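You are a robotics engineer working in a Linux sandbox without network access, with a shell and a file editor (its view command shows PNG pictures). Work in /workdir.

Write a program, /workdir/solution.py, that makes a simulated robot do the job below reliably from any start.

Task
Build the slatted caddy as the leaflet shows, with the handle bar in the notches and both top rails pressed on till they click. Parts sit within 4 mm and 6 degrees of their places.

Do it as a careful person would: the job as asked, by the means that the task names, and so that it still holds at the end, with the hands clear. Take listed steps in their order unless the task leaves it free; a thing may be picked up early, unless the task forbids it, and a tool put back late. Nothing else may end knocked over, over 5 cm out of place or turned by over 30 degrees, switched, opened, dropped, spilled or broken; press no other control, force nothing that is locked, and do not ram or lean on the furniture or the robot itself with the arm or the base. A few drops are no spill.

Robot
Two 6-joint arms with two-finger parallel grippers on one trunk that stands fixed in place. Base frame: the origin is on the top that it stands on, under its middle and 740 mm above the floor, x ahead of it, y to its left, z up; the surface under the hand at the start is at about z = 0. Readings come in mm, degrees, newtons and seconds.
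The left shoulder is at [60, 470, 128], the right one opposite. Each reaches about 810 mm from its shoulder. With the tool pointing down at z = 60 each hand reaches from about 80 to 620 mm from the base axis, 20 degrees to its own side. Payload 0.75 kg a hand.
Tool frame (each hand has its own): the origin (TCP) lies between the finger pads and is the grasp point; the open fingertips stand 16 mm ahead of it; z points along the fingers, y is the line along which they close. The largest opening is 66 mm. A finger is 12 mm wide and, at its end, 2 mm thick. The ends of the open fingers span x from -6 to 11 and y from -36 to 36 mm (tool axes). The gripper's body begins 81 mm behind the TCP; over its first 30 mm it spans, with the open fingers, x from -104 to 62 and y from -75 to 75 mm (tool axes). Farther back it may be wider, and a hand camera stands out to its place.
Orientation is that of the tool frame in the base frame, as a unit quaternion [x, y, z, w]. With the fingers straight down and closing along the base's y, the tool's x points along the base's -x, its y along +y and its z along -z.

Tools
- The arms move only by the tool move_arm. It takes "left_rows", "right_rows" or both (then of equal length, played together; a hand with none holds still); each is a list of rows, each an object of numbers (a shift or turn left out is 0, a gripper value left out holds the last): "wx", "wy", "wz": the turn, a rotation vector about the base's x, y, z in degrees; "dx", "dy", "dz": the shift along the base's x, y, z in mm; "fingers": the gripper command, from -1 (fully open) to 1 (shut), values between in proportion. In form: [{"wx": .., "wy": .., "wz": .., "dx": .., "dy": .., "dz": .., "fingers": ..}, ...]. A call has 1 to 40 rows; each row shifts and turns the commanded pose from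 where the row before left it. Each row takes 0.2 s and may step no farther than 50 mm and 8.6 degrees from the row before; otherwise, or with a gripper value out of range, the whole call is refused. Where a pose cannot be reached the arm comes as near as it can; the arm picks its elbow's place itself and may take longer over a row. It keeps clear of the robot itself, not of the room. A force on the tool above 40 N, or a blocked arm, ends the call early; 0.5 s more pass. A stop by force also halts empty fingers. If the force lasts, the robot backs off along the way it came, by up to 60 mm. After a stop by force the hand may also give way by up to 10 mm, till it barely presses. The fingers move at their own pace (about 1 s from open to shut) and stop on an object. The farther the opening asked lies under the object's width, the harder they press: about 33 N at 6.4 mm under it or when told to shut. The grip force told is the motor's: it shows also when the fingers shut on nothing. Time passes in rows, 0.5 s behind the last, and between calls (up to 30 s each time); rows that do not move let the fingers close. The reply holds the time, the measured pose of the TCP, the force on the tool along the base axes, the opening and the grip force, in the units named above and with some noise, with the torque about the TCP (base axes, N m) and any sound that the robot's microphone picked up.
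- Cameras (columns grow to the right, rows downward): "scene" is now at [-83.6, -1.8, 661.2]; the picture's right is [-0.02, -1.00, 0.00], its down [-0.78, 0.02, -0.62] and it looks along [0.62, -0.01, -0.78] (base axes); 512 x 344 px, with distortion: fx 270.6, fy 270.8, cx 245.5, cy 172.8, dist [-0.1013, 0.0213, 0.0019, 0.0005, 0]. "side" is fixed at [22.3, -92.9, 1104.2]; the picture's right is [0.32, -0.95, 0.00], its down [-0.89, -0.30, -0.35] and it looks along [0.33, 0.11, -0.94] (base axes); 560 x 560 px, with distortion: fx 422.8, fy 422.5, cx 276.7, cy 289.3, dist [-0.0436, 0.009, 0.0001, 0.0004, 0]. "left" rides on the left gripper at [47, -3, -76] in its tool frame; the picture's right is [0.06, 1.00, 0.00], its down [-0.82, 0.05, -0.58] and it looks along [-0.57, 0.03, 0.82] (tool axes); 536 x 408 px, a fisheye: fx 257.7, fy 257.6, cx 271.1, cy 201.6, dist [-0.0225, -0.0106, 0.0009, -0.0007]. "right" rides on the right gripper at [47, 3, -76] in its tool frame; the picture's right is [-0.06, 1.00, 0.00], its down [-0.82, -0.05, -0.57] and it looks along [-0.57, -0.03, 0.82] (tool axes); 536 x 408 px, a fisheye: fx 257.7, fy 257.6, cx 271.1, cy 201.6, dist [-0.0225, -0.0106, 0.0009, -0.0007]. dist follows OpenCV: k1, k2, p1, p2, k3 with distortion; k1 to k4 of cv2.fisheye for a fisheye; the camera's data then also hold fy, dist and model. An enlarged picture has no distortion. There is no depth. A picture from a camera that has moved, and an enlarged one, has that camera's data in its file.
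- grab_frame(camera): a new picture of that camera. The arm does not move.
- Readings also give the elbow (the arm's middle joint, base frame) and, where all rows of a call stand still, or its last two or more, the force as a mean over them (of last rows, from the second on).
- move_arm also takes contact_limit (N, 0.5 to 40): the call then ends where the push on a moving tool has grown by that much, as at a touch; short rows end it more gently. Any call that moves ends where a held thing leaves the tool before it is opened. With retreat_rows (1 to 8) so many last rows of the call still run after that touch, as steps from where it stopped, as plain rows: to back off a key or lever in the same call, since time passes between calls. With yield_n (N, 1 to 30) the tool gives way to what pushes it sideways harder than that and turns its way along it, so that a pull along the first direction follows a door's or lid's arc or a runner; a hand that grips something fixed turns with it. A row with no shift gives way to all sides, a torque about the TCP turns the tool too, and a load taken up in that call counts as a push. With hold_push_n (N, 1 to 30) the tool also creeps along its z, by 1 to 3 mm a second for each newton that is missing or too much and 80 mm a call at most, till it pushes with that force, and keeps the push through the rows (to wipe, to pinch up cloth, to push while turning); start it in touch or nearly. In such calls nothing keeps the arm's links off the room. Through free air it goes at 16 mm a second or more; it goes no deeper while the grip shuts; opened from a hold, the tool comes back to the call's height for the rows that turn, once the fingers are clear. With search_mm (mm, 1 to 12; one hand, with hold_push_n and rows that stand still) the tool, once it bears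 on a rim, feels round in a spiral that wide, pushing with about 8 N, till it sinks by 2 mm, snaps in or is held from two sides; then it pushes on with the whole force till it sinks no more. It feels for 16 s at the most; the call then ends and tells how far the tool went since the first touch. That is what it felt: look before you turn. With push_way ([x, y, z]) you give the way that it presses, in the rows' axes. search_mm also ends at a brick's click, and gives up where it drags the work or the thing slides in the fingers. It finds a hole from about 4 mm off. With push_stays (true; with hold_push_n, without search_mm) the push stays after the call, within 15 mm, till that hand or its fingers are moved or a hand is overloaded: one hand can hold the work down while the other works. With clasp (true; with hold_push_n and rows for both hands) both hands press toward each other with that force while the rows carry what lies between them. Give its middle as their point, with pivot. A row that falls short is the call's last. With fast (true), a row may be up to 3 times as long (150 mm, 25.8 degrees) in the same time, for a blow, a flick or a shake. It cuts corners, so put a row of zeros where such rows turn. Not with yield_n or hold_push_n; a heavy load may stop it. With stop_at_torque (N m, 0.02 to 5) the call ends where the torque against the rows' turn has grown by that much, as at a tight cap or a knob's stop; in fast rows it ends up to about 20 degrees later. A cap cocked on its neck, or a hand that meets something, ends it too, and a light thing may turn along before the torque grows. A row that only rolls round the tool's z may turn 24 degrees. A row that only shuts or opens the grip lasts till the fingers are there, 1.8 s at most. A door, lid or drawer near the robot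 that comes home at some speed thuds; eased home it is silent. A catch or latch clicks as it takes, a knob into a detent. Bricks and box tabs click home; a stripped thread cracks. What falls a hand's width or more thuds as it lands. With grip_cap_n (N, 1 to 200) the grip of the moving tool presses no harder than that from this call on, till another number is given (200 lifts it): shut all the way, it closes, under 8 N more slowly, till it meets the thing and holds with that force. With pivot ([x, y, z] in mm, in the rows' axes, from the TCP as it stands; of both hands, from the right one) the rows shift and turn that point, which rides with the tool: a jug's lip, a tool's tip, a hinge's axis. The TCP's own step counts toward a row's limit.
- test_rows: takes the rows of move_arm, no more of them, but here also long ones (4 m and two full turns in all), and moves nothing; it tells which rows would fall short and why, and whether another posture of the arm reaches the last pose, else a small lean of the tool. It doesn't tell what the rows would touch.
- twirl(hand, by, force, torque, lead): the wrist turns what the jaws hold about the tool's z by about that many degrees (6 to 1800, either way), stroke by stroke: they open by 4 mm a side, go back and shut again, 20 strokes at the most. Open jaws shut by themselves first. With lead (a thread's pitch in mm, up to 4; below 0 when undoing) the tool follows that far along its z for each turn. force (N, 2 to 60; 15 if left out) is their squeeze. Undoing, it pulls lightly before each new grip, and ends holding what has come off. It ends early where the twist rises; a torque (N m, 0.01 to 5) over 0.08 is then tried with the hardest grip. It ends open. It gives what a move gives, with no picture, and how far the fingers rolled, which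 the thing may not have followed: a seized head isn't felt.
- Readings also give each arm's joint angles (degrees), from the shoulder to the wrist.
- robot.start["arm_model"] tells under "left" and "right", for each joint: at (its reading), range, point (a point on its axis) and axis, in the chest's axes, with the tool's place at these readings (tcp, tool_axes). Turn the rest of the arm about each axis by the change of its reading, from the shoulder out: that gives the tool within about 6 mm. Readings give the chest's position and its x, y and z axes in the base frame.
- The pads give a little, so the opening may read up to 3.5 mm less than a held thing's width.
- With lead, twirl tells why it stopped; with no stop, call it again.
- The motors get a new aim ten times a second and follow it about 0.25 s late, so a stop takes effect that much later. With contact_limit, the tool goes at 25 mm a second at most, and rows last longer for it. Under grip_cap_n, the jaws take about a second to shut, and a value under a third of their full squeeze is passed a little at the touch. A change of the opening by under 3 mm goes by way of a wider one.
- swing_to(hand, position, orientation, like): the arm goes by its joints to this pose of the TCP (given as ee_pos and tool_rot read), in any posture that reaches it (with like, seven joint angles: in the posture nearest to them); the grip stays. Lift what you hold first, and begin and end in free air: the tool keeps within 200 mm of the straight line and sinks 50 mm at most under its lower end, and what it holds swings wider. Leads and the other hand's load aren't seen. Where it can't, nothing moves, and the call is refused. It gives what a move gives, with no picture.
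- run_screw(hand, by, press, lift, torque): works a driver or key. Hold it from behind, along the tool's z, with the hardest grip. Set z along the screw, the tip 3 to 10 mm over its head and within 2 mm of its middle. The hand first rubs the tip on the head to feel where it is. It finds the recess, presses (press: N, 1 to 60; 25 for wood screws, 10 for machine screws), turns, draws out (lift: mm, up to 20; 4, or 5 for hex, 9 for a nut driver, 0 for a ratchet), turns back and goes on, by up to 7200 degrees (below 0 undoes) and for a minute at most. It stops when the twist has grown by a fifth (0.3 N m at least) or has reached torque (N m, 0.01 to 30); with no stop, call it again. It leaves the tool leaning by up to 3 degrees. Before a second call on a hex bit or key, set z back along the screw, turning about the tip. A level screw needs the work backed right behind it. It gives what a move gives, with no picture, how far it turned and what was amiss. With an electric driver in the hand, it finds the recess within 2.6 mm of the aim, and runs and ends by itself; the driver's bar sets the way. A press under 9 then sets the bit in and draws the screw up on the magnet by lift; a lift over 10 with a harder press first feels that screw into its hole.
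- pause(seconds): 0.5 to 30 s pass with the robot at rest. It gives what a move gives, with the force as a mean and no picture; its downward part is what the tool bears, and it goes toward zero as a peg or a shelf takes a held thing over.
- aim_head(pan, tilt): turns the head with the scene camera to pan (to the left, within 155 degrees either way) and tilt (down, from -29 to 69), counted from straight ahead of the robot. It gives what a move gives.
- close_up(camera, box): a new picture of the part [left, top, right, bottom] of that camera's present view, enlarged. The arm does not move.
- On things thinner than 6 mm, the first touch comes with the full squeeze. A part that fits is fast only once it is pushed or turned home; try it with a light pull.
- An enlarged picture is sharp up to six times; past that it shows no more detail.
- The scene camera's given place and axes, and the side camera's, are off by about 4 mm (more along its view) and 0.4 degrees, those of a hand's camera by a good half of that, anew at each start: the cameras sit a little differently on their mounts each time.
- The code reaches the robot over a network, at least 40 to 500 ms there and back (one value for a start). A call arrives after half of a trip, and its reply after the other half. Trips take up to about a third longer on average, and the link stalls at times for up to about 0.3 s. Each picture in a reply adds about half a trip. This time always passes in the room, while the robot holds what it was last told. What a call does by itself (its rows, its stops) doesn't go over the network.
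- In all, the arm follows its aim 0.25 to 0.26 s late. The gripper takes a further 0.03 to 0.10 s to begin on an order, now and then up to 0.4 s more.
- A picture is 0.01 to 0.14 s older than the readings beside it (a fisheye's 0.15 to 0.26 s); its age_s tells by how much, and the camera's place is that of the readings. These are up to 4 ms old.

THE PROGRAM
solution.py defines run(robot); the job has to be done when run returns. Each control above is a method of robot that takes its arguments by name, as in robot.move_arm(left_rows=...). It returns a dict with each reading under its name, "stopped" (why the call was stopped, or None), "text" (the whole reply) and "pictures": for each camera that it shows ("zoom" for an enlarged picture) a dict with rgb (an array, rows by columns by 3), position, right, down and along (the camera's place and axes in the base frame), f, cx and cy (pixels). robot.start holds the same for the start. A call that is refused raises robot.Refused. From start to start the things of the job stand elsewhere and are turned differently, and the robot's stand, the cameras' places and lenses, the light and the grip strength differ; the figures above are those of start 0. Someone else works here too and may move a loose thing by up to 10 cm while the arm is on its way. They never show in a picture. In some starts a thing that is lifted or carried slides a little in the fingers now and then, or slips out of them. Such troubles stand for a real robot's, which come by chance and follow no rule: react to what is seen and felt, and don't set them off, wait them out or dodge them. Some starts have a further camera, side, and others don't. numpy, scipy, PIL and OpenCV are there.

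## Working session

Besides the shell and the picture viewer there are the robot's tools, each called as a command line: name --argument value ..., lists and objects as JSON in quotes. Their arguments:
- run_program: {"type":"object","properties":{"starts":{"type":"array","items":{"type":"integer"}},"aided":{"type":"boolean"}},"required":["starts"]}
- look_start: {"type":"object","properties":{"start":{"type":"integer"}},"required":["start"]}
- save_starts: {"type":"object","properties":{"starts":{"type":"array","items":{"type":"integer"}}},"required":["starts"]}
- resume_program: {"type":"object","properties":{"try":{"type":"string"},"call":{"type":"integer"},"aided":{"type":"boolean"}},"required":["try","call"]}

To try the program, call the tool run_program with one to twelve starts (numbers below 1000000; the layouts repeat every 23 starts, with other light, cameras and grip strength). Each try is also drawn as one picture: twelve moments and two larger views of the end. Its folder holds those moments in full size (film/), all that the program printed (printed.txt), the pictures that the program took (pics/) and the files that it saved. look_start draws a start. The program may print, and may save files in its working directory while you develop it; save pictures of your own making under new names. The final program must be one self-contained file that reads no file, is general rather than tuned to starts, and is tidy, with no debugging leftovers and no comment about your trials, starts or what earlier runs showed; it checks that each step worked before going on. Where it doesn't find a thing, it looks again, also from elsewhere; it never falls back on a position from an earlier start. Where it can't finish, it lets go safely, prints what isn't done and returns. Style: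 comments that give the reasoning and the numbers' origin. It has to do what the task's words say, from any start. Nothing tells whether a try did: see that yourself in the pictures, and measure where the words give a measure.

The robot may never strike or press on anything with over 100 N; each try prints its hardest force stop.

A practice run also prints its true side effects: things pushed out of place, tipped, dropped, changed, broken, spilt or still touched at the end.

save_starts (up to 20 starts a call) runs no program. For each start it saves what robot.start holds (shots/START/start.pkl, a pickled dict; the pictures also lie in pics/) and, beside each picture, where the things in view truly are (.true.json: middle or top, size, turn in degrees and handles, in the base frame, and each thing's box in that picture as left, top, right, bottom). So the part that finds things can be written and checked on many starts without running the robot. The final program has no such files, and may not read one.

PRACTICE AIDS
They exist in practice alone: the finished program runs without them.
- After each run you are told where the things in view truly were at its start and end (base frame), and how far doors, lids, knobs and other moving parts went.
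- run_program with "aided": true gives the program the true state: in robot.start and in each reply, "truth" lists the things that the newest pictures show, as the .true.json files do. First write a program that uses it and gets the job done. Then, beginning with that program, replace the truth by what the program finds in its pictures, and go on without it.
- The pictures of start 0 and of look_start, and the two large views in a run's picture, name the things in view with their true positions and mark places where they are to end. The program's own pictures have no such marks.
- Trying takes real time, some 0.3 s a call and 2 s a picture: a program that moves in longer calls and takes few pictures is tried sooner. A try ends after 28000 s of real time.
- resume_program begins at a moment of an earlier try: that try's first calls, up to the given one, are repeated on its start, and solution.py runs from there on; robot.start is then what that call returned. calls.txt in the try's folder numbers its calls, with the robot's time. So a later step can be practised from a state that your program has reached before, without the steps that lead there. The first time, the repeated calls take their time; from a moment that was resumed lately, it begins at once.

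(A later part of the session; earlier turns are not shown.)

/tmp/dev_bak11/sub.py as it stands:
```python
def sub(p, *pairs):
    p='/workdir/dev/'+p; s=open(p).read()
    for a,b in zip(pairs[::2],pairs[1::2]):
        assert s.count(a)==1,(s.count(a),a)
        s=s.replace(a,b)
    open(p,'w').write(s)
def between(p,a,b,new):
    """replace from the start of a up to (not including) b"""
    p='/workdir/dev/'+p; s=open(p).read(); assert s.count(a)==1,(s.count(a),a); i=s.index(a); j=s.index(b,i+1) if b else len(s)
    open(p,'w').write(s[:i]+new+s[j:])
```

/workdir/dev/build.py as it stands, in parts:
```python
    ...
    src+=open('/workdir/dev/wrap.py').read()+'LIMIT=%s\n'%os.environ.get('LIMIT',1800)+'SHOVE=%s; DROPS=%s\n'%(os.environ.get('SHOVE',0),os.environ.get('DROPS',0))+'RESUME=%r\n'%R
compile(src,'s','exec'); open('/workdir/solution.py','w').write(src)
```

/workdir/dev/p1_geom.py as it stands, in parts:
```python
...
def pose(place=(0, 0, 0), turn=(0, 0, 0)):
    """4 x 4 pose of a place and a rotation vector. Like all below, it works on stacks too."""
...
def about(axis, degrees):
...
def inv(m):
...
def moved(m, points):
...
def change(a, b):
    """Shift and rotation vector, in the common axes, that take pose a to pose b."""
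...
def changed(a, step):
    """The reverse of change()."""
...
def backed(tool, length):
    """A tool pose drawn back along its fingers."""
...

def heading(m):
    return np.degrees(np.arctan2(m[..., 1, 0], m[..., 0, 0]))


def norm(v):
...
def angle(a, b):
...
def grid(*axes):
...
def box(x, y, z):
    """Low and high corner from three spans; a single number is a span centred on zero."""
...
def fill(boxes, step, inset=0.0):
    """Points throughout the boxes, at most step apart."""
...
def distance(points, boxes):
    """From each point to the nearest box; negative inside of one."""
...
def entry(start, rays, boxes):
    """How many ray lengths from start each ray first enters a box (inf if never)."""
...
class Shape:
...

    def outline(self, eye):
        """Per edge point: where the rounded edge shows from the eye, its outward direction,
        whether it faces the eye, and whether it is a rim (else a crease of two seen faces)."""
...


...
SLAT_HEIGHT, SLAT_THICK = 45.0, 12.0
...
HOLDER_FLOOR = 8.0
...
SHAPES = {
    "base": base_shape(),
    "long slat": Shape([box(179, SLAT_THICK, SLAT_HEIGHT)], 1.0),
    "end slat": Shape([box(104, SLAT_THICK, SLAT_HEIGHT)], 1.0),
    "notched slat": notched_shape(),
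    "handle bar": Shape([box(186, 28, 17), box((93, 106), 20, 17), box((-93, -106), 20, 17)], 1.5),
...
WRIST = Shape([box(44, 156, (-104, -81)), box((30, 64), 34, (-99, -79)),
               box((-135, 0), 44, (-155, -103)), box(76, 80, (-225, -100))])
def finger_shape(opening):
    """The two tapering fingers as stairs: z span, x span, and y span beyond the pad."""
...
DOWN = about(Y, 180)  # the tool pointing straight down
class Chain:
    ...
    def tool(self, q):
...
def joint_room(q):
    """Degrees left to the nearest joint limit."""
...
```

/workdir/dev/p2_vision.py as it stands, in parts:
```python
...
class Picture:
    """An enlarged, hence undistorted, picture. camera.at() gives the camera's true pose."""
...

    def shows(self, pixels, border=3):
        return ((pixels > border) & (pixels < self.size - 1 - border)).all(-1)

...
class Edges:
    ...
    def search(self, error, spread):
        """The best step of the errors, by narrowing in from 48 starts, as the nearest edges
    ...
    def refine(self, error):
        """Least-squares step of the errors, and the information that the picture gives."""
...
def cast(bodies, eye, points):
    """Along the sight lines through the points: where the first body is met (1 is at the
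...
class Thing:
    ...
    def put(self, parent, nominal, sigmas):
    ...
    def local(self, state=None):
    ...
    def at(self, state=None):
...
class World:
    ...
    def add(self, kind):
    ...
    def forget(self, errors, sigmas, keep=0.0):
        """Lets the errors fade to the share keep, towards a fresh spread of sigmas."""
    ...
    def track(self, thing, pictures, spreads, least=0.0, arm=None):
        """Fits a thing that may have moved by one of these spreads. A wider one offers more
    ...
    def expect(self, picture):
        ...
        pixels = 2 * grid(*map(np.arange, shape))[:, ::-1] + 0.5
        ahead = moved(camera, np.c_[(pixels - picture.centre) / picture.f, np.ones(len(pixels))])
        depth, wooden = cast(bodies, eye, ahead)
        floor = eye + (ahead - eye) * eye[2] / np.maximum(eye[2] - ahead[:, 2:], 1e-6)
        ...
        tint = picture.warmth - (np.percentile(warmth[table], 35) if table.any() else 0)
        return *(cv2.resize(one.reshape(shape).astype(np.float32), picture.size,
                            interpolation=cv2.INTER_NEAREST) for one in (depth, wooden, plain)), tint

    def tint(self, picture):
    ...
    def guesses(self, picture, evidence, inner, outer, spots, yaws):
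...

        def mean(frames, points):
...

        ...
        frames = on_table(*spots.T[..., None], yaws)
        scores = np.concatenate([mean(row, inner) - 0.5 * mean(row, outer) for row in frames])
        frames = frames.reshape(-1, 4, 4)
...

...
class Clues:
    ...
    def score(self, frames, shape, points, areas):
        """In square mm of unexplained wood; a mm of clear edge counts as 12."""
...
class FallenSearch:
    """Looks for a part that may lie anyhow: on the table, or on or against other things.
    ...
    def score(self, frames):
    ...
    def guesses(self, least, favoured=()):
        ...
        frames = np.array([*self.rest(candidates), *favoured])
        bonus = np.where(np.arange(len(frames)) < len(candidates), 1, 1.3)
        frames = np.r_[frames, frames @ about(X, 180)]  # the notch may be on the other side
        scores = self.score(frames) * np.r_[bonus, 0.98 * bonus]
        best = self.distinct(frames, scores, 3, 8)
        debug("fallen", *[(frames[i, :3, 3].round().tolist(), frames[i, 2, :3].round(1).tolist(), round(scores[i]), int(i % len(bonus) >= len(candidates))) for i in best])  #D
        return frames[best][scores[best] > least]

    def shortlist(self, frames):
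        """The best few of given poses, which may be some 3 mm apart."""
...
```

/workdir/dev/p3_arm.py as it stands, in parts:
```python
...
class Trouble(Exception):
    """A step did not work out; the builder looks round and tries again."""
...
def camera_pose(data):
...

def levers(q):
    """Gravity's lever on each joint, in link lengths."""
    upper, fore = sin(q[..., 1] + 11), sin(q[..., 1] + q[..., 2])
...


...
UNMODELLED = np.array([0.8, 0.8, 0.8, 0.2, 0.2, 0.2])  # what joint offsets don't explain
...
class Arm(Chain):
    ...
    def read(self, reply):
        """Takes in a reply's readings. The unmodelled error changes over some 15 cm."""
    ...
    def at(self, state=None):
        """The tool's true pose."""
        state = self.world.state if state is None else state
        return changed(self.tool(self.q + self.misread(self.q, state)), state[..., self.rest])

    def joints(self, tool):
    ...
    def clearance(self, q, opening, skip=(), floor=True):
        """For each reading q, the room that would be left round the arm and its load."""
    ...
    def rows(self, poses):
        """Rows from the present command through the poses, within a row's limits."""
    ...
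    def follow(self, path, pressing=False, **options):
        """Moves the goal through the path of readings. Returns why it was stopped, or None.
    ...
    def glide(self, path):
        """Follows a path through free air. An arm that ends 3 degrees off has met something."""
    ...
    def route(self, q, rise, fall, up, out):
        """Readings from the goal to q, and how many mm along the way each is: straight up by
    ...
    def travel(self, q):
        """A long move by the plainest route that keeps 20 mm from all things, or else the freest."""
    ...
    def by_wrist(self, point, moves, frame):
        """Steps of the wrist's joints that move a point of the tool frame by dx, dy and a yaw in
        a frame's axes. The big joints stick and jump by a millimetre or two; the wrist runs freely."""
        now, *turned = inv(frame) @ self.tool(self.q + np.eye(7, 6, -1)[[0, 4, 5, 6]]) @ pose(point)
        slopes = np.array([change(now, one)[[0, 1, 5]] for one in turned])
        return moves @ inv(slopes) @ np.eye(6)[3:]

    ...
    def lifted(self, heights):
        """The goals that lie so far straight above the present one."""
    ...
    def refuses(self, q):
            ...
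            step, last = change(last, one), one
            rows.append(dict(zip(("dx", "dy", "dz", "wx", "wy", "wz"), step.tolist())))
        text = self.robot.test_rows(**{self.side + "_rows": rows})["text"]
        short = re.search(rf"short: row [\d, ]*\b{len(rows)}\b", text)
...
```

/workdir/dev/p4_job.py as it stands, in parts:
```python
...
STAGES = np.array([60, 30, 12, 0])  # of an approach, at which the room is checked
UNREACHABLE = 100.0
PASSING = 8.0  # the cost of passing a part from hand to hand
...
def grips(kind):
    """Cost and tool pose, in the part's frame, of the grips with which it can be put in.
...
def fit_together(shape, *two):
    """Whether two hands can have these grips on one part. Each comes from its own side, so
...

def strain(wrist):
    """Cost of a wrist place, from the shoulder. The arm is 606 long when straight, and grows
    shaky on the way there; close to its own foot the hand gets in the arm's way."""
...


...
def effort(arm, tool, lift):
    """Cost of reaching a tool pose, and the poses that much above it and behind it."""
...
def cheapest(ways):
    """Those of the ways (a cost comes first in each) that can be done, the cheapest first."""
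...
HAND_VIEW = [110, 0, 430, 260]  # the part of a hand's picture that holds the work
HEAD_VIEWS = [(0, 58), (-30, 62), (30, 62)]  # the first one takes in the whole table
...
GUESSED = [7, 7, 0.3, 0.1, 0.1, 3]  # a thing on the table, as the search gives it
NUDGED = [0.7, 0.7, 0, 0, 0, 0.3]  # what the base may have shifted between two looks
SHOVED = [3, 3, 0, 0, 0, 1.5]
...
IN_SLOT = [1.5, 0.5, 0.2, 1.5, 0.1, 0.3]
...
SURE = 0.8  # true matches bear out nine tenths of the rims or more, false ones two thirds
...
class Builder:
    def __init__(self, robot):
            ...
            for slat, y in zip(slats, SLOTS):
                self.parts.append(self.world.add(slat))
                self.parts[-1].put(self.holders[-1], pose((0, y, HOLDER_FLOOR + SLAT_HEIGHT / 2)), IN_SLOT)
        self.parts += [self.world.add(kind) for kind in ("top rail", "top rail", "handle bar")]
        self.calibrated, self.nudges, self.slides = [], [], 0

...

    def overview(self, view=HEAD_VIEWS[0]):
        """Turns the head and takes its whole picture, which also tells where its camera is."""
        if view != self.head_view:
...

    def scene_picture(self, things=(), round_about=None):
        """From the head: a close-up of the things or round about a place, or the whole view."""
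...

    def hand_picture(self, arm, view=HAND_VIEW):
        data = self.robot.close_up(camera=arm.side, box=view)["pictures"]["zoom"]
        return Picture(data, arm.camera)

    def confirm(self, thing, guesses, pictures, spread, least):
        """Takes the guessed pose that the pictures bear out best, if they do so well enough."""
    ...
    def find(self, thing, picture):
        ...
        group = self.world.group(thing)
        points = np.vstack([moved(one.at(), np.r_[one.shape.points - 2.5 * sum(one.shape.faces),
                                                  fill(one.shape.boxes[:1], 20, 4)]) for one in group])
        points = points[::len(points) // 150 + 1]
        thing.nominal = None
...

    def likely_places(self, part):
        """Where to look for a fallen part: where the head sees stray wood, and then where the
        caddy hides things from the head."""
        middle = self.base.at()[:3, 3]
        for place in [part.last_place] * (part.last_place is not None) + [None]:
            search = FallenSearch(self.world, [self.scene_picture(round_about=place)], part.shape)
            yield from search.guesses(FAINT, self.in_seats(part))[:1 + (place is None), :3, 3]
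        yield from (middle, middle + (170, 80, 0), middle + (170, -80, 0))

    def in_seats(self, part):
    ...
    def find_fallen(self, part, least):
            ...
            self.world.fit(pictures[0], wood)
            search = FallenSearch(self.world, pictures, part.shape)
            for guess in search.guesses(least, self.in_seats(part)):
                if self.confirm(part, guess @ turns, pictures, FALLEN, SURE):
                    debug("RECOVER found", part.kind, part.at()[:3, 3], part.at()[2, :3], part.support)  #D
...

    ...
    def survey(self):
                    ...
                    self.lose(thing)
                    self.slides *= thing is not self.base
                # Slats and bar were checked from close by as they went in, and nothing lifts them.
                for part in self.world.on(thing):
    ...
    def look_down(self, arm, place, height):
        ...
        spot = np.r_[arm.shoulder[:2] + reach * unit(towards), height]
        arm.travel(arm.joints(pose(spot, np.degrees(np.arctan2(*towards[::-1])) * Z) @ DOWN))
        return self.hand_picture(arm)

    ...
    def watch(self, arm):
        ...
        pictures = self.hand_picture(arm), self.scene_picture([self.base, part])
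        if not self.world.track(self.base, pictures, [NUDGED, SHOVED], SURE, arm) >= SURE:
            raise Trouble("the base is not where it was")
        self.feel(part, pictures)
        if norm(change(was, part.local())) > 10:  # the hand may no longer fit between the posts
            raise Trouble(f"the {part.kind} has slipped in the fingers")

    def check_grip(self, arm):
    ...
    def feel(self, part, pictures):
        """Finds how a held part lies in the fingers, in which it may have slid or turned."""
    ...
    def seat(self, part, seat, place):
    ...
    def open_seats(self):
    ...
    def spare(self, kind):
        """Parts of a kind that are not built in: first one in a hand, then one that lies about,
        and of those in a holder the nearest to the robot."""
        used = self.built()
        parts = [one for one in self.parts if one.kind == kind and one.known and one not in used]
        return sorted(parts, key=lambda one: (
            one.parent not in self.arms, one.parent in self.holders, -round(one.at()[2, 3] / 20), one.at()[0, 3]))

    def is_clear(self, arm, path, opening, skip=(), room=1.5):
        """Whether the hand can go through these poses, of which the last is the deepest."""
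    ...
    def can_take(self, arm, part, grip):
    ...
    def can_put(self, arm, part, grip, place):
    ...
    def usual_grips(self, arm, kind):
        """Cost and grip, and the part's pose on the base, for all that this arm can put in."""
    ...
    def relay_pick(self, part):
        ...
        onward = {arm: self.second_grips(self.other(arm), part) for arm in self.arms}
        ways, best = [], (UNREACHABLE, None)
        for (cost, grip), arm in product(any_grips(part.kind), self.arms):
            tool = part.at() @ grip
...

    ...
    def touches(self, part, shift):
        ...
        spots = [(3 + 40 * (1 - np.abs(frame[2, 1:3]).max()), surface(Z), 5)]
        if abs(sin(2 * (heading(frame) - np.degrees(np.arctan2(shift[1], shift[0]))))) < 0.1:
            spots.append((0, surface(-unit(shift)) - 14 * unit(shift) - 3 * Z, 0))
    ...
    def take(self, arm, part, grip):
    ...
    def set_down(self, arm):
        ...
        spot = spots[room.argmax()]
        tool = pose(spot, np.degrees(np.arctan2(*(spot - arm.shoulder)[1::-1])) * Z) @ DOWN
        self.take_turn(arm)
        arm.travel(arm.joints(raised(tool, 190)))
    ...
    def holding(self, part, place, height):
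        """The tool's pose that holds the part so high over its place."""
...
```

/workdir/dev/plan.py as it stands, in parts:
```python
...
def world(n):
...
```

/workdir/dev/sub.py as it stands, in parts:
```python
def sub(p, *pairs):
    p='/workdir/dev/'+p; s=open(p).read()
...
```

```bash
cd /workdir && python - <<'E'
exec(open('/workdir/dev/sub.py').read())
between('p3_arm.py','    def travel(self, q):','    def by_wrist(', '''    def travel(self, q):
        """A long move by the plainest route that keeps 20 mm from all things, or else by the
        freest. A rise of 75 mm takes a part that was just picked up over the caddy."""
        bends = [(0, 0), (4, 4), (8, 10), (20, 8), (16, 20), (35, 10), (45, 25)]
        best, lacking = None, np.inf
        for ends, bend in product([(0, 0), (75, 0), (0, 60), (75, 60)], bends):
            path, along = self.route(q, *ends, *bend)
            room = self.clearance(path, self.opening)
            # Where the ends themselves are tight, the way need be no freer near them.
            wanted = np.minimum(room[0] + along / 6, room[-1] + (along[-1] - along) / 6)
            lack = (np.minimum(wanted, 22) - room).max()
            passable = joint_room(path).min() > 0 and room.min() > min(*room[[0, -1]], 2) - 4
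            if passable and lack < lacking - 2:
                best, lacking = (path, along), lack
                chosen = ends, bend  #D
            if lacking <= 2:
                break
        if best is None:
            raise Trouble(f"the {self.side} arm finds no free way")
        debug("route", chosen, lacking) if lacking > 5 or sum(chosen[0]) else None  #D
        path, along = best
        count = 3 + int(along[-1] / 24)
        eased = along[-1] * (1 - np.cos(np.pi * np.arange(1, count + 1) / count)) / 2
        self.glide(np.stack([np.interp(eased, along, joint) for joint in path.T], -1))

''')
E
python dev/trreg.py 030_start247 033_start17 033_start20 032_start16 2>&1 | head -14
```

```text
030_start247 336 route ((75, 0), (4, 4)) 5.171563129683211
/032_start16 67 route ((0, 0), (35, 10)) 5.204830878614061
/033_start17 514 route ((75, 0), (4, 4)) 5.051596127937795
/033_start20 477 route ((75, 0), (0, 0)) 5.960292772174029
129 rows 27.906976744186046 t 0.19457364341085273
-7 -3 033_start20 477 right top rail 38 2.04
-1 -1 033_start17 429 left handle bar 35 2.33
0 0 033_start20 359 right top rail 15 0.13
3 3 033_start20 486 left None 27 0.06
15 15 033_start20 464 right None 27 0.06
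16 17 032_start16 67 left long slat 23 1.95
17 21 030_start247 336 right top rail 18 2.31
17 22 033_start17 514 right top rail 18 2.22
19 19 032_start16 39 left long slat 25 0.28
```

```bash
cd /workdir && for d in runs/029* runs/030* runs/031*; do grep -h TROUBLE $d/dbg.txt | sed "s/^/${d:5} /" | cut -c1-110; done
```

```text
029_start237 [369 727s] TROUBLE the top rail is not where it was
029_start238 [331 599s] TROUBLE the notched slat has slipped out of the fingers
029_start238 [418 764s] TROUBLE the base is not where it was
029_start239 [405 711s] TROUBLE the right arm was held up (stopped in row 12 (right hand): the held thing left
029_start239 [431 759s] TROUBLE the right arm was held up (None)
029_start239 [445 785s] TROUBLE can't see the base
029_start239 [450 809s] TROUBLE the right arm was held up (None)
029_start239 [457 826s] TROUBLE can't see the base
029_start239 [465 843s] TROUBLE can't see the base
029_start239 [473 859s] TROUBLE can't see the base
029_start239 [481 875s] TROUBLE can't see the base
029_start239 [489 891s] TROUBLE can't see the base
029_start242 [18 36s] TROUBLE the base is not where it was
029_start242 [468 871s] TROUBLE the top rail is not in its place
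029_start247 [23 52s] TROUBLE the left arm was held up (stopped in row 8 (left hand): the held thing left the 
029_start247 [143 297s] TROUBLE the base is not where it was
029_start247 [159 334s] TROUBLE the base is not where it was
029_start247 [175 369s] TROUBLE the base is not where it was
029_start247 [213 472s] TROUBLE the base is not where it was
029_start247 [229 508s] TROUBLE the base is not where it was
029_start247 [245 543s] TROUBLE the base is not where it was
029_start247 [280 638s] TROUBLE the base is not where it was
029_start247 [296 674s] TROUBLE the base is not where it was
029_start247 [312 710s] TROUBLE the base is not where it was
030_start236 [210 476s] TROUBLE the notched slat has slipped out of the fingers
030_start236 [245 549s] TROUBLE the right arm was held up (stopped in row 9 (right hand): the held thing left 
030_start241 [319 644s] TROUBLE the top rail is not where it was
030_start247 [340 682s] TROUBLE the base is not where it was
030_start248 [163 356s] TROUBLE the left arm was held up (stopped in row 12 (left hand): the held thing left t
030_start251 [17 44s] TROUBLE the base is not where it was
030_start251 [165 370s] TROUBLE the end slat does not go in
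031_start253 [269 572s] TROUBLE the handle bar is not where it was
031_start255 [332 604s] TROUBLE the top rail is not where it was
031_start256 [16 33s] TROUBLE the base is not where it was
031_start257 [322 593s] TROUBLE the right arm was held up (stopped in row 12 (right hand): the held thing left
031_start258 [56 121s] TROUBLE the long slat is not in its place
031_start258 [151 288s] TROUBLE the long slat does not go in
031_start258 [161 299s] TROUBLE the long slat can't be put in as it is held
031_start260 [17 36s] TROUBLE the base is not where it was
031_start261 [43 89s] TROUBLE the base is not where it was
031_start261 [203 366s] TROUBLE the right arm was held up (stopped in row 12 (right hand): the held thing left
```

```bash
cd /workdir && grep -nE "^\[(41[0-9]|42[0-6]) " runs/029_start238/dbg.txt | cut -c1-150; python dev/trreg.py 029_start238 2>&1 | head -5; grep -nE "^\[(3[0-9]|4[0-9]|5[0-2]) " runs/031_start261/dbg.txt | cut -c1-170 | head -40
```

```text
419:[412 754s] grip miss [ 0.4 -0.5 -0.4  0.2 -0.  -0.2] [0.8 0.3 0.7]
420:[413 756s] opening 38.9 [0.5 0.4 1.9]
421:[415 758s]    fit259 right top railx1 1.00 d=0.3/0.2
422:[415 758s] in hand [-1.  -0.1  0.1  0.  -0.1  0.1] 38.9
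423:[415 758s] checkpoint
424:[415 758s] PLAN put top rail right [-103.     0.   113.5] [59.6 25.7 73.8 -1.3 82.   2.3]
425:[418 764s]    fit260 right basex10 0.69 d=0.0/0.0
426:[418 764s] TROUBLE the base is not where it was
427:[418 764s] checkpoint
428:[423 775s]    fit261 scene basex10 0.99 d=0.0/0.0
429:[423 775s]    fit262 scene long slatx1 1.00 d=0.0/0.0
430:[423 775s] SEATED long slat [-0.1 -0.1 -0.8  0.1  0.  -0.1] 1.0000000000000002
431:[423 775s]    fit263 scene long slatx1 1.00 d=0.0/0.0
432:[423 775s] SEATED long slat [ 0.1 -0.3 -0.5 -0.5 -0.1 -0.1] 0.9999999999999998
433:[423 775s]    fit264 scene long slatx1 0.00 d=0.0/0.0
434:[423 775s] SEATED long slat [-0.7  0.5 -1.  -0.1 -0.1  0. ] nan
435:[423 775s]    fit265 scene long slatx1 0.96 d=0.0/0.0
436:[423 775s] SEATED long slat [ 2.   0.2 -0.2 -0.3  0.2 -0.1] 0.9571760999899961
437:[423 775s]    fit266 scene notched slatx1 1.00 d=0.3/0.1
438:[423 775s] SEATED notched slat [-1.  -0.1 -0.2 -0.4  0.3 -0.1] 0.9999999999999999
439:[423 775s]    fit267 scene notched slatx1 1.00 d=0.4/0.2
440:[423 775s] SEATED notched slat [ 0.1 -0.2 -1.2  0.8 -0.4  0.1] 0.9973533954573711
441:[423 775s]    fit268 scene end slatx1 0.83 d=0.0/0.0
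442:[423 775s]    fit269 scene end slatx1 0.87 d=0.7/2.6
443:[423 775s] SEATED end slat [ 0.1  0.5 -0.2  0.3 -0.1 -0.1] 0.8318713344095535
444:[423 775s]    fit270 scene end slatx1 0.00 d=0.0/0.0
445:[423 775s] SEATED end slat [-0.9  0.  -1.4 -0.3 -0.1  0.2] nan
446:[423 775s]    fit271 scene handle barx1 0.99 d=0.2/0.1
447:[423 775s] SEATED handle bar [-0.1  0.6 -1.  -0.3  0.  -0.7] 0.9856973443049856
448:[424 775s]    fit272 scene top railx1 1.00 d=0.1/0.0
449:[424 775s] survey [('leaflet', [460.0, -48.0, 0.0], 0), ('base', [217.0, -6.0, 0.0], 150), ('long holder', [284.0, 212.0, -0.0], 111), ('end holde
450:[424 775s] checkpoint
451:[424 775s] PLAN put top rail right [-103.     0.   113.5] [59.5 25.7 73.9 -1.3 81.9  2.3]
26 rows 26.423076923076923 t 0.09576923076923077
22 30 029_start238 142 right None 11 0.05
22 30 029_start238 385 left handle bar 24 0.2
23 24 029_start238 283 right notched slat 32 0.19
24 24 029_start238 356 right notched slat 16 0.19
28:[30 61s]    fit21 left basex1 0.99 d=0.8/0.1
29:[30 61s] checkpoint
30:[31 61s] PLAN pick long slat left [35.   0.  12.5] [ 0. -0. -1.] [-0. -0. -1.]
31:[34 75s]    fit22 left long slatx4 0.99 d=2.1/0.4
32:[36 77s]    fit23 left long slatx4 0.99 d=0.5/0.0
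33:[37 80s] grip miss [ 0.4  0.9 -0.4 -0.1 -0.1 -0.5] [-0.4 -0.4  0.8]
34:[38 82s] opening 11.2 [ 0.1 -0.4  1.8]
35:[40 85s]    fit24 left long slatx1 1.00 d=0.5/0.6
36:[40 85s] in hand [-0.1 -0.   0.7  0.   0.6  0.1] 11.2
37:[40 85s] checkpoint
38:[40 85s] PLAN put long slat left [  0.  -62.   38.5] [69.9 22.  94.4 -2.3 64.2 38.9]
39:[43 89s]    fit25 left basex1 0.09 d=0.0/0.0
40:[43 89s]    fit26 scene basex1 0.13 d=0.0/0.0
41:[43 89s]    fit27 left basex1 0.12 d=0.0/0.0
42:[43 89s]    fit28 scene basex1 0.22 d=0.0/0.0
43:[43 89s] TROUBLE the base is not where it was
44:[43 89s] checkpoint
45:[48 101s]    fit29 scene basex1 0.16 d=0.0/0.0
46:[49 101s]    fit30 scene long slatx3 1.00 d=0.6/0.1
47:[49 101s]    fit31 scene long slatx1 1.00 d=0.2/0.0
48:[49 101s]    fit32 scene long slatx1 1.00 d=0.2/0.0
49:[49 101s]    fit33 scene long slatx1 1.00 d=0.1/0.1
50:[50 101s]    fit34 scene notched slatx4 0.96 d=0.9/0.1
51:[50 101s]    fit35 scene notched slatx1 1.00 d=0.3/0.1
52:[50 101s]    fit36 scene notched slatx1 1.00 d=0.2/0.1
53:[50 101s]    fit37 scene end slatx1 1.00 d=0.2/0.0
54:[50 101s]    fit38 scene end slatx1 0.80 d=0.1/0.1
55:[50 101s]    fit39 scene end slatx1 0.80 d=0.2/0.2
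56:[51 101s]    fit40 scene top railx1 1.00 d=0.2/0.0
57:[52 101s]    fit41 scene top railx1 1.00 d=0.2/0.0
```

```bash
cd /workdir && python - <<'E'
exec(open('/workdir/dev/sub.py').read())
sub('p4_job.py',
'''        if not self.world.track(self.base, pictures, [NUDGED, SHOVED], SURE, arm) >= SURE:
            raise Trouble("the base is not where it was")
        self.feel(part, pictures)
        if norm(change(was, part.local())) > 10:  # the hand may no longer fit between the posts
            raise Trouble(f"the {part.kind} has slipped in the fingers")
''','''        found = self.world.track(self.base, pictures, [NUDGED, SHOVED], SURE, arm) >= SURE
        self.feel(part, pictures)
        # Once it has slipped it may hide the base, and the hand may not fit between the posts.
        if norm(change(was, part.local())) > 10:
            raise Trouble(f"the {part.kind} has slipped in the fingers")
        if not found:
            raise Trouble("the base is not where it was")
''',
'''        """Where to look for a fallen part: where the head sees stray wood, and then where the
        caddy hides things from the head."""
        middle = self.base.at()[:3, 3]
''','''        """Where to look for a fallen part: where the head sees stray wood, and then in and
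        behind the caddy, which hides things from the head."""
''',
'''        yield from (middle, middle + (170, 80, 0), middle + (170, -80, 0))
''','''        yield from moved(self.base.at(), grid((-50, 50), [0], [0]))
        yield from self.base.at()[:3, 3] + grid([170], (-80, 80), [0])
''',
'''        arm.travel(arm.joints(pose(spot, np.degrees(np.arctan2(*towards[::-1])) * Z) @ DOWN))
''','''        if not arm.load and arm.opening < 60:
            arm.fingers(66)
        arm.travel(arm.joints(pose(spot, bearing(towards) * Z) @ DOWN))
''',
'''        tool = pose(spot, np.degrees(np.arctan2(*(spot - arm.shoulder)[1::-1])) * Z) @ DOWN
''','''        tool = pose(spot, bearing(spot - arm.shoulder) * Z) @ DOWN
''',
'''np.degrees(np.arctan2(shift[1], shift[0]))''','bearing(shift)',
'''                    self.slides *= thing is not self.base
''','''                    if thing is self.base:
                        self.slides = 0
''')
sub('p1_geom.py',
'''def heading(m):
    return np.degrees(np.arctan2(m[..., 1, 0], m[..., 0, 0]))
''','''def bearing(v):
    return np.degrees(np.arctan2(v[..., 1], v[..., 0]))


def heading(m):
    return bearing(m[..., 0])
''')
sub('p2_vision.py',
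'''        bonus = np.where(np.arange(len(frames)) < len(candidates), 1, 1.3)
        frames = np.r_[frames, frames @ about(X, 180)]  # the notch may be on the other side
        scores = self.score(frames) * np.r_[bonus, 0.98 * bonus]
''','''        scores = self.score(frames)
        scores[len(candidates):] *= 1.3
''',
'int(i % len(bonus) >= len(candidates))','int(i >= len(candidates))')
E
python dev/build.py final && awk 'length>100{print NR": "length}' solution.py | wc -l; awk 'length>100{print NR": "$0}' solution.py; python -m pyflakes solution.py 2>&1 | head; wc solution.py
```

```text
44
324:         light, warm = np.moveaxis(np.gradient(profile[..., :2], 0.5, axis=1) / profile[..., 2:], 2, 0)
364:             behind = [cast(others, camera[:3, 3], moved(frame, points[i] + k * (beside - points[i])))[1]
383:         near = self.strengths * np.exp(-0.5 * ((self.offsets - shift[..., None]) / width[:, None]) ** 2)
486:         return changed(self.nominal, (self.world.state if state is None else state)[..., self.errors])
551:             step, information = (edges.search(error, spread), None) if spread else edges.refine(error)
607:                  for owner, frame, one in bodies if owner not in self.things or owner.kind == "leaflet"]
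613:                             interpolation=cv2.INTER_NEAREST) for one in (depth, wooden, plain)), tint
674:         gy, gx = np.gradient(picture.layers[..., :2] * (0.6, 1), axis=(0, 1)) / picture.layers[..., 2:]
683:         self.evidence = cv2.GaussianBlur(self.sharp, (0, 0), max(size * self.picture.f / self.camera[2, 3], 1))
690:         rays = np.c_[(pixels - self.picture.centre) / self.picture.f, np.ones(count)] @ self.camera[:3, :3].T
735:             points.append(grid(*[np.linspace(*span, 2 * int(np.ptp(span) / 8) + 3)[1::2] for span in face.T]))
772:                 steps = random.normal(size=shape) * (random.random(shape) < 0.5) * (1, 1, 1.2, 1.2, 3)
872:             self.world.forget(self.rest, UNMODELLED, np.exp(-norm(step[:3]) / 150 - norm(step[3:]) / 60))
922:             rows += count * [dict(zip(("dx", "dy", "dz", "wx", "wy", "wz"), (step / count).tolist()))]
1030:         a frame's axes. The big joints stick and jump by a millimetre or two; the wrist runs freely."""
1040:             if attempt < 2 and (abs(off[2]) > 2 or norm(off[:2]) > 2 + within or norm(off[3:5]) > 1):
1068:         return self.follow(self.lifted(heights) + self.by_wrist(point, moves, pose()), pressing=True)
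1108:         return all(distance(moved(self.place @ grip, fill(shape.boxes, 8)), SHAPES["base"].boxes).min()
1255:         self.lens = {key: robot.start["pictures"]["scene"][key] for key in ("f", "cx", "cy", "dist")}
1267:                 self.parts[-1].put(self.holders[-1], pose((0, y, HOLDER_FLOOR + SLAT_HEIGHT / 2)), IN_SLOT)
1295:         data = self.robot.close_up(camera="scene", box=[*low.tolist(), *high.tolist()])["pictures"]["zoom"]
1323:                                                   fill(one.shape.boxes[:1], 20, 4)]) for one in group])
1403:                 self.confirm(thing, [frame], [self.scene_picture(round_about=frame[:3, 3])], GUESSED, 0.5)
1473:         guesses = (pads @ about(Y, np.arange(-110, 111, 5))[:, None] @ inv(pads) @ shifts @ was).reshape(-1, 4, 4)
1477:         best = FallenSearch(self.world, pictures, part.shape).shortlist(arm.at() @ guesses[held & sunk])
1542:             one.parent not in self.arms, one.parent in self.holders, -round(one.at()[2, 3] / 20), one.at()[0, 3]))
1581:                         for arm in self.arms for cost, grip, place in self.usual_grips(arm, part.kind))
1583:                      if self.can_take(arm, part, grip) and self.can_put(arm, part, grip, place)), None)
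1586:         """Like usual_grips, with added grips (and no pose) from which the part is passed on again."""
1591:                 costs = (more for more, second, _ in onward if fit_together(part.shape, grip, second))
1601:             ways.append((cost + (angle(tool[:3, 2], -Z) / 30) ** 2 + effort(arm, tool, 55), arm, grip))
1603:             if onward[arm] and cost + onward[arm][0][0] < best[0] and self.can_take(arm, part, grip):
1604:                 costs = (more for more, second, _ in onward[arm] if fit_together(part.shape, grip, second))
1605:                 best = min(best, (cost + next(costs, UNREACHABLE), (arm, grip)), key=lambda way: way[0])
1636:             return frame[:3, 3] + way * (200 - entry(200 * own, -own[None], part.shape.hull[None])[0])
1641:         for (cost, spot, press), arm, yaw, tilt in product(spots, self.arms, range(0, 360, 30), (0, -25, 25)):
1676:             if all(self.is_clear(arm, backed(frame @ grips[arm], STAGES), 66, [] if arm.load else [part], 20)
1708:                 room = np.minimum(room, distance(moved(inv(frame), points), shape.hull[None]).min(-1))
1776:         room = distance(moved(backed(grip, lengths), fill(finger_shape(0).boxes, 6)), thing.shape.boxes)
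1829:         if fit_together(part.shape, inv(part.local()), grip):  # else it has slid, and is planned anew
1958:         stopped = arm.follow(arm.joints(self.holding(part, place, heights)), pressing=True, contact_limit=12)
2025:         for some, means in (strays, picks), (inside, nudges), (parts[len(strays):], picks), (strays, nudges):
2056:         """Three slides of the base, a pick and three passes are the most that a part should take."""
2092:         print("Not done. Not in place:", ", ".join(seat.kind for seat in self.open_seats()) or "unchecked")
python3.13: No module named pyflakes
  2099  13171 106728 solution.py
```

```bash
cd /workdir && python - <<'E'
exec(open('/workdir/dev/sub.py').read())
sub('p2_vision.py',
'''        light, warm = np.moveaxis(np.gradient(profile[..., :2], 0.5, axis=1) / profile[..., 2:], 2, 0)
''','''        slopes = np.gradient(profile[..., :2], 0.5, axis=1) / profile[..., 2:]
        light, warm = slopes[..., 0], slopes[..., 1]
''',
'''            behind = [cast(others, camera[:3, 3], moved(frame, points[i] + k * (beside - points[i])))[1]
                      for k in (-1.2, 0, 1.2)]
''','''            across = [moved(frame, points[i] + k * (beside - points[i])) for k in (-1.2, 0, 1.2)]
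            behind = [cast(others, camera[:3, 3], some)[1] for some in across]
''',
'''        near = self.strengths * np.exp(-0.5 * ((self.offsets - shift[..., None]) / width[:, None]) ** 2)
''','''        misses = (self.offsets - shift[..., None]) / width[:, None]
        near = self.strengths * np.exp(-0.5 * misses ** 2)
''',
'''        return changed(self.nominal, (self.world.state if state is None else state)[..., self.errors])
''','''        state = self.world.state if state is None else state
        return changed(self.nominal, state[..., self.errors])
''',
'''            step, information = (edges.search(error, spread), None) if spread else edges.refine(error)
            error += step
''','''            if spread:
                step = edges.search(error, spread)
            else:
                step, information = edges.refine(error)
            error += step
''',
'''                 for owner, frame, one in bodies if owner not in self.things or owner.kind == "leaflet"]
''','''                 for owner, frame, one in bodies
                 if owner not in self.things or owner.kind == "leaflet"]
''',
'''        return *(cv2.resize(one.reshape(shape).astype(np.float32), picture.size,
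                            interpolation=cv2.INTER_NEAREST) for one in (depth, wooden, plain)), tint
''','''        maps = [cv2.resize(one.reshape(shape).astype(np.float32), picture.size,
                           interpolation=cv2.INTER_NEAREST) for one in (depth, wooden, plain)]
        return *maps, tint
''',
'''        gy, gx = np.gradient(picture.layers[..., :2] * (0.6, 1), axis=(0, 1)) / picture.layers[..., 2:]
''','''        layers = picture.layers
        gy, gx = np.gradient(layers[..., :2] * (0.6, 1), axis=(0, 1)) / layers[..., 2:]
''',
'''        self.evidence = cv2.GaussianBlur(self.sharp, (0, 0), max(size * self.picture.f / self.camera[2, 3], 1))
''','''        sigma = max(size * self.picture.f / self.camera[2, 3], 1)
        self.evidence = cv2.GaussianBlur(self.sharp, (0, 0), sigma)
''',
'''        rays = np.c_[(pixels - self.picture.centre) / self.picture.f, np.ones(count)] @ self.camera[:3, :3].T
''','''        rays = self.picture.rays(pixels) @ self.camera[:3, :3].T
''',
'''        ahead = moved(camera, np.c_[(pixels - picture.centre) / picture.f, np.ones(len(pixels))])
''','''        ahead = moved(camera, picture.rays(pixels))
''',
'''    def shows(self, pixels, border=3):
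''','''    def rays(self, pixels):
        return np.c_[(pixels - self.centre) / self.f, np.ones(len(pixels))]

    def shows(self, pixels, border=3):
''',
'''            points.append(grid(*[np.linspace(*span, 2 * int(np.ptp(span) / 8) + 3)[1::2] for span in face.T]))
''','''            points.append(grid(*[np.linspace(*span, 2 * int(np.ptp(span) / 8) + 3)[1::2]
                                 for span in face.T]))
''',
'''                steps = random.normal(size=shape) * (random.random(shape) < 0.5) * (1, 1, 1.2, 1.2, 3)
                tried = (candidates + size * steps).reshape(-1, 5)
''','''                steps = random.normal(size=shape) * (random.random(shape) < 0.5)
                tried = (candidates + size * steps * (1, 1, 1.2, 1.2, 3)).reshape(-1, 5)
''')
sub('p3_arm.py',
'''            self.world.forget(self.rest, UNMODELLED, np.exp(-norm(step[:3]) / 150 - norm(step[3:]) / 60))
''','''            keep = np.exp(-norm(step[:3]) / 150 - norm(step[3:]) / 60)
            self.world.forget(self.rest, UNMODELLED, keep)
''',
'''            rows += count * [dict(zip(("dx", "dy", "dz", "wx", "wy", "wz"), (step / count).tolist()))]
''','''            rows += count * [row(step / count)]
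''',
'''            rows.append(dict(zip(("dx", "dy", "dz", "wx", "wy", "wz"), step.tolist())))
''','''            rows.append(row(step))
''',
'''def levers(q):
''','''def row(step):
    return dict(zip(("dx", "dy", "dz", "wx", "wy", "wz"), step.tolist()))


def levers(q):
''',
'''        """Steps of the wrist's joints that move a point of the tool frame by dx, dy and a yaw in
        a frame's axes. The big joints stick and jump by a millimetre or two; the wrist runs freely."""
''','''        """Steps of the wrist's joints that move a point of the tool frame by dx, dy and a yaw in
        a frame's axes. The big joints stick and jump by a millimetre or two; the wrist runs
        freely."""
''',
'''            if attempt < 2 and (abs(off[2]) > 2 or norm(off[:2]) > 2 + within or norm(off[3:5]) > 1):
''','''            far = abs(off[2]) > 2 or norm(off[:2]) > 2 + within or norm(off[3:5]) > 1
            if far and attempt < 2:
''',
'''        return self.follow(self.lifted(heights) + self.by_wrist(point, moves, pose()), pressing=True)
''','''        self.follow(self.lifted(heights) + self.by_wrist(point, moves, pose()), pressing=True)
''')
sub('p4_job.py',
'''        return all(distance(moved(self.place @ grip, fill(shape.boxes, 8)), SHAPES["base"].boxes).min()
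                   > margin for shape, margin in [(fingers, 1), (WRIST, 5)])
''','''        tool, base = self.place @ grip, SHAPES["base"]
        return all(distance(moved(tool, fill(shape.boxes, 8)), base.boxes).min() > margin
                   for shape, margin in [(fingers, 1), (WRIST, 5)])
''',
'''        self.lens = {key: robot.start["pictures"]["scene"][key] for key in ("f", "cx", "cy", "dist")}
        self.frame = np.array(robot.start["pictures"]["scene"]["rgb"].shape[1::-1])
''','''        scene = robot.start["pictures"]["scene"]
        self.lens = {key: scene[key] for key in ("f", "cx", "cy", "dist")}
        self.frame = np.array(scene["rgb"].shape[1::-1])
''',
'''                self.parts.append(self.world.add(slat))
                self.parts[-1].put(self.holders[-1], pose((0, y, HOLDER_FLOOR + SLAT_HEIGHT / 2)), IN_SLOT)
''','''                slot = pose((0, y, HOLDER_FLOOR + SLAT_HEIGHT / 2))
                self.parts.append(self.world.add(slat))
                self.parts[-1].put(self.holders[-1], slot, IN_SLOT)
''',
'''        data = self.robot.close_up(camera="scene", box=[*low.tolist(), *high.tolist()])["pictures"]["zoom"]
        self.head.nominal = camera_pose(data)
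''','''        data = self.close_up("scene", np.r_[low, high].tolist())
        self.head.nominal = camera_pose(data)
''',
'''    def hand_picture(self, arm, view=HAND_VIEW):
        data = self.robot.close_up(camera=arm.side, box=view)["pictures"]["zoom"]
        return Picture(data, arm.camera)
''','''    def hand_picture(self, arm):
        return Picture(self.close_up(arm.side, HAND_VIEW), arm.camera)
''',
'''    def overview(self, view=HEAD_VIEWS[0]):
''','''    def close_up(self, camera, view):
        return self.robot.close_up(camera=camera, box=view)["pictures"]["zoom"]

    def overview(self, view=HEAD_VIEWS[0]):
''',
'''        points = np.vstack([moved(one.at(), np.r_[one.shape.points - 2.5 * sum(one.shape.faces),
                                                  fill(one.shape.boxes[:1], 20, 4)]) for one in group])
''','''        points = np.vstack([moved(one.at(), one.shape.inner_points()) for one in group])
''',
'''                self.confirm(thing, [frame], [self.scene_picture(round_about=frame[:3, 3])], GUESSED, 0.5)
''','''                picture = self.scene_picture(round_about=frame[:3, 3])
                self.confirm(thing, [frame], [picture], GUESSED, 0.5)
''',
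'''        guesses = (pads @ about(Y, np.arange(-110, 111, 5))[:, None] @ inv(pads) @ shifts @ was).reshape(-1, 4, 4)
''','''        swings = pads @ about(Y, np.arange(-110, 111, 5)) @ inv(pads)
        guesses = (swings[:, None] @ shifts @ was).reshape(-1, 4, 4)
''',
'''        best = FallenSearch(self.world, pictures, part.shape).shortlist(arm.at() @ guesses[held & sunk])
''','''        search = FallenSearch(self.world, pictures, part.shape)
        best = search.shortlist(arm.at() @ guesses[held & sunk])
''',
'''        return sorted(parts, key=lambda one: (
            one.parent not in self.arms, one.parent in self.holders, -round(one.at()[2, 3] / 20), one.at()[0, 3]))
''','''        return sorted(parts, key=lambda one: (one.parent not in self.arms,
                                              one.parent in self.holders,
                                              -round(one.at()[2, 3] / 20), one.at()[0, 3]))
''',
'''        """Parts of a kind that are not built in: first one in a hand, then one that lies about,
        and of those in a holder the nearest to the robot."""
''','''        """Parts of a kind that are not built in: first one in a hand, then those that lie
        about, the uppermost first, and of those in a holder the nearest to the robot."""
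''',
'''                        for arm in self.arms for cost, grip, place in self.usual_grips(arm, part.kind))
        return next(((arm, grip) for _, arm, grip, place in ways
                     if self.can_take(arm, part, grip) and self.can_put(arm, part, grip, place)), None)
''','''                        for arm in self.arms
                        for cost, grip, place in self.usual_grips(arm, part.kind))
        for _, arm, grip, place in ways:
            if self.can_take(arm, part, grip) and self.can_put(arm, part, grip, place):
                return arm, grip
        return None
''',
'''        """Like usual_grips, with added grips (and no pose) from which the part is passed on again."""
''','''        """Like usual_grips, and also grips (with no pose) from which it is passed on again."""
''',
'''                costs = (more for more, second, _ in onward if fit_together(part.shape, grip, second))
                ways.append((cost + PASSING + next(costs, UNREACHABLE), grip, None))
''','''                ways.append((cost + PASSING + onward_cost(part.shape, grip, onward), grip, None))
''',
'''            ways.append((cost + (angle(tool[:3, 2], -Z) / 30) ** 2 + effort(arm, tool, 55), arm, grip))
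        for cost, arm, grip in cheapest(ways):
            if onward[arm] and cost + onward[arm][0][0] < best[0] and self.can_take(arm, part, grip):
                costs = (more for more, second, _ in onward[arm] if fit_together(part.shape, grip, second))
                best = min(best, (cost + next(costs, UNREACHABLE), (arm, grip)), key=lambda way: way[0])
        return best[1]
''','''            cost += (angle(tool[:3, 2], -Z) / 30) ** 2 + effort(arm, tool, 55)
            ways.append((cost, arm, grip))
        for cost, arm, grip in cheapest(ways):
            if onward[arm] and cost + onward[arm][0][0] < least and self.can_take(arm, part, grip):
                cost += onward_cost(part.shape, grip, onward[arm])
                if cost < least:
                    best, least = (arm, grip), cost
        return best
''',
'''        ways, best = [], (UNREACHABLE, None)
''','''        ways, best, least = [], None, UNREACHABLE
''',
'''def strain(wrist):
''','''def onward_cost(shape, grip, ways):
    """The cost of the first of the other hand's ways whose grip fits together with this one."""
    costs = (cost for cost, second, _ in ways if fit_together(shape, grip, second))
    return next(costs, UNREACHABLE)


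def strain(wrist):
''',
'''            return frame[:3, 3] + way * (200 - entry(200 * own, -own[None], part.shape.hull[None])[0])
''','''            depth = entry(200 * own, -own[None], part.shape.hull[None])[0]
            return frame[:3, 3] + way * (200 - depth)
''',
'''        for (cost, spot, press), arm, yaw, tilt in product(spots, self.arms, range(0, 360, 30), (0, -25, 25)):
''','''        for (cost, spot, press), arm, yaw, tilt in product(
                spots, self.arms, range(0, 360, 30), (0, -25, 25)):
''',
'''            if all(self.is_clear(arm, backed(frame @ grips[arm], STAGES), 66, [] if arm.load else [part], 20)
                   for arm in self.arms):
''','''            if all(self.is_clear(arm, backed(frame @ grips[arm], STAGES), 66,
                                 [] if arm.load else [part], 20) for arm in self.arms):
''',
'''                room = np.minimum(room, distance(moved(inv(frame), points), shape.hull[None]).min(-1))
        return room
''','''                gaps = distance(moved(inv(frame), points), shape.hull[None])
                room = np.minimum(room, gaps.min(-1))
        return room
''',
'''        room = distance(moved(backed(grip, lengths), fill(finger_shape(0).boxes, 6)), thing.shape.boxes)
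        short = lengths[np.argmax(room.min(1) < 8)] + 2
''','''        fingers = moved(backed(grip, lengths), fill(finger_shape(0).boxes, 6))
        short = lengths[np.argmax(distance(fingers, thing.shape.boxes).min(1) < 8)] + 2
''',
'''        if fit_together(part.shape, inv(part.local()), grip):  # else it has slid, and is planned anew
''','''        # If it has slid on the way, the passing is planned anew.
        if fit_together(part.shape, inv(part.local()), grip):
''',
'''        stopped = arm.follow(arm.joints(self.holding(part, place, heights)), pressing=True, contact_limit=12)
''','''        path = arm.joints(self.holding(part, place, heights))
        stopped = arm.follow(path, pressing=True, contact_limit=12)
''',
'''        for some, means in (strays, picks), (inside, nudges), (parts[len(strays):], picks), (strays, nudges):
''','''        held = parts[len(strays):]
        for some, means in (strays, picks), (inside, nudges), (held, picks), (strays, nudges):
'''.replace('held','stored'),
'''        """Three slides of the base, a pick and three passes are the most that a part should take."""
''','''        """A part should take no more than three slides of the base, a pick and three passes."""
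''',
'''        print("Not done. Not in place:", ", ".join(seat.kind for seat in self.open_seats()) or "unchecked")
''','''        missing = ", ".join(seat.kind for seat in self.open_seats())
        print(f"Not done. Not in place: {missing}." if missing else "Not done: the last check.")
''')
sub('p1_geom.py',
'''    def outline(self, eye):
''','''    def inner_points(self):
        """Points just within its edges and throughout its main box."""
        return np.r_[self.points - 2.5 * sum(self.faces), fill(self.boxes[:1], 20, 4)]

    def outline(self, eye):
''')
E
python dev/build.py final && awk 'length>100{print NR": "$0}' solution.py; python - <<'E'
import ast,re,collections
s=open('/workdir/solution.py').read(); t=ast.parse(s)
names=collections.Counter(re.findall(r'[A-Za-z_]\w*', re.sub(r'"""(.|\n)*?"""|#.*','',s)))
print([n for n,c in names.items() if c==1])
# unused locals / args
for f in ast.walk(t):
    if isinstance(f,ast.FunctionDef):
        st={n.id for n in ast.walk(f) if isinstance(n,ast.Name) and isinstance(n.ctx,ast.Store)}|{a.arg for a in f.args.args}
        ld={n.id for n in ast.walk(f) if isinstance(n,ast.Name) and isinstance(n.ctx,ast.Load)}
        if st-ld-{'_','self'}: print(f.name,st-ld-{'_','self'})
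E
grep -nE "debug|checkpoint|trial|start [0-9]|earlier" solution.py
```

```text
['itertools', 'numpy', 'scipy', 'spatial', 'transform', 'from_rotvec', 'as_matrix', 'meshgrid', 'indexing', 'ij', 'isscalar', 'split', 'list', 'repeat', 'moveaxis', 'borderMode', 'BORDER_REPLICATE', 'flatnonzero', 'svd', 'full_matrices', 'median', 'geomspace', 'log1p', 'unique', 'return_inverse', 'bincount', 'dilate', 'block', 'ndim', 'ix_', 'eigh', 'map', 'percentile', 'interpolation', 'INTER_NEAREST', 'Laplacian', 'e4', 'divmod', 'choice', 'p', 'exponential', 'prod', 'tile', 'Exception', 'down', 'dict', 'dx', 'dy', 'wx', 'wy', 'wz', 'zeros_like', 'super', '_opening', '_mean', '_force', 'findall', 'snap', 'pop', 'from_quat', '_tool_rot', '_ee_pos', 'iter', 'move_arm', 'sign', 'argmin', 'swing_to', 'like', 'orientation', 'as_quat', 'so', 'cumsum', 'finds', 'pi', 'interp', 'test_rows', 'rf', 'd', 'zoom', 'aim_head', 'of', 'how', 'lies', 'round', 'logical_and', 'accumulate', 'continue', 'something', 'their', 'missed', 'be', 'came', 'with', 'gets', 'nearer', 'The', 'Setback', 'isinstance', 'While', 'clearing', 'hands', 'check', 'run']
```

```bash
cd /workdir && python - <<'E'
exec(open('/workdir/dev/sub.py').read())
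sub('p2_vision.py','[mean(row, inner) - 0.5 * mean(row, outer) for row in frames]','[mean(some, inner) - 0.5 * mean(some, outer) for some in frames]')
E
python dev/build.py final && awk 'length>100{print NR": "$0}' solution.py; tail -6 solution.py
```

```text
def run(robot):
    builder = Builder(robot)
    for arm in builder.arms:
        arm.swing(PARK)
    builder.build()
```

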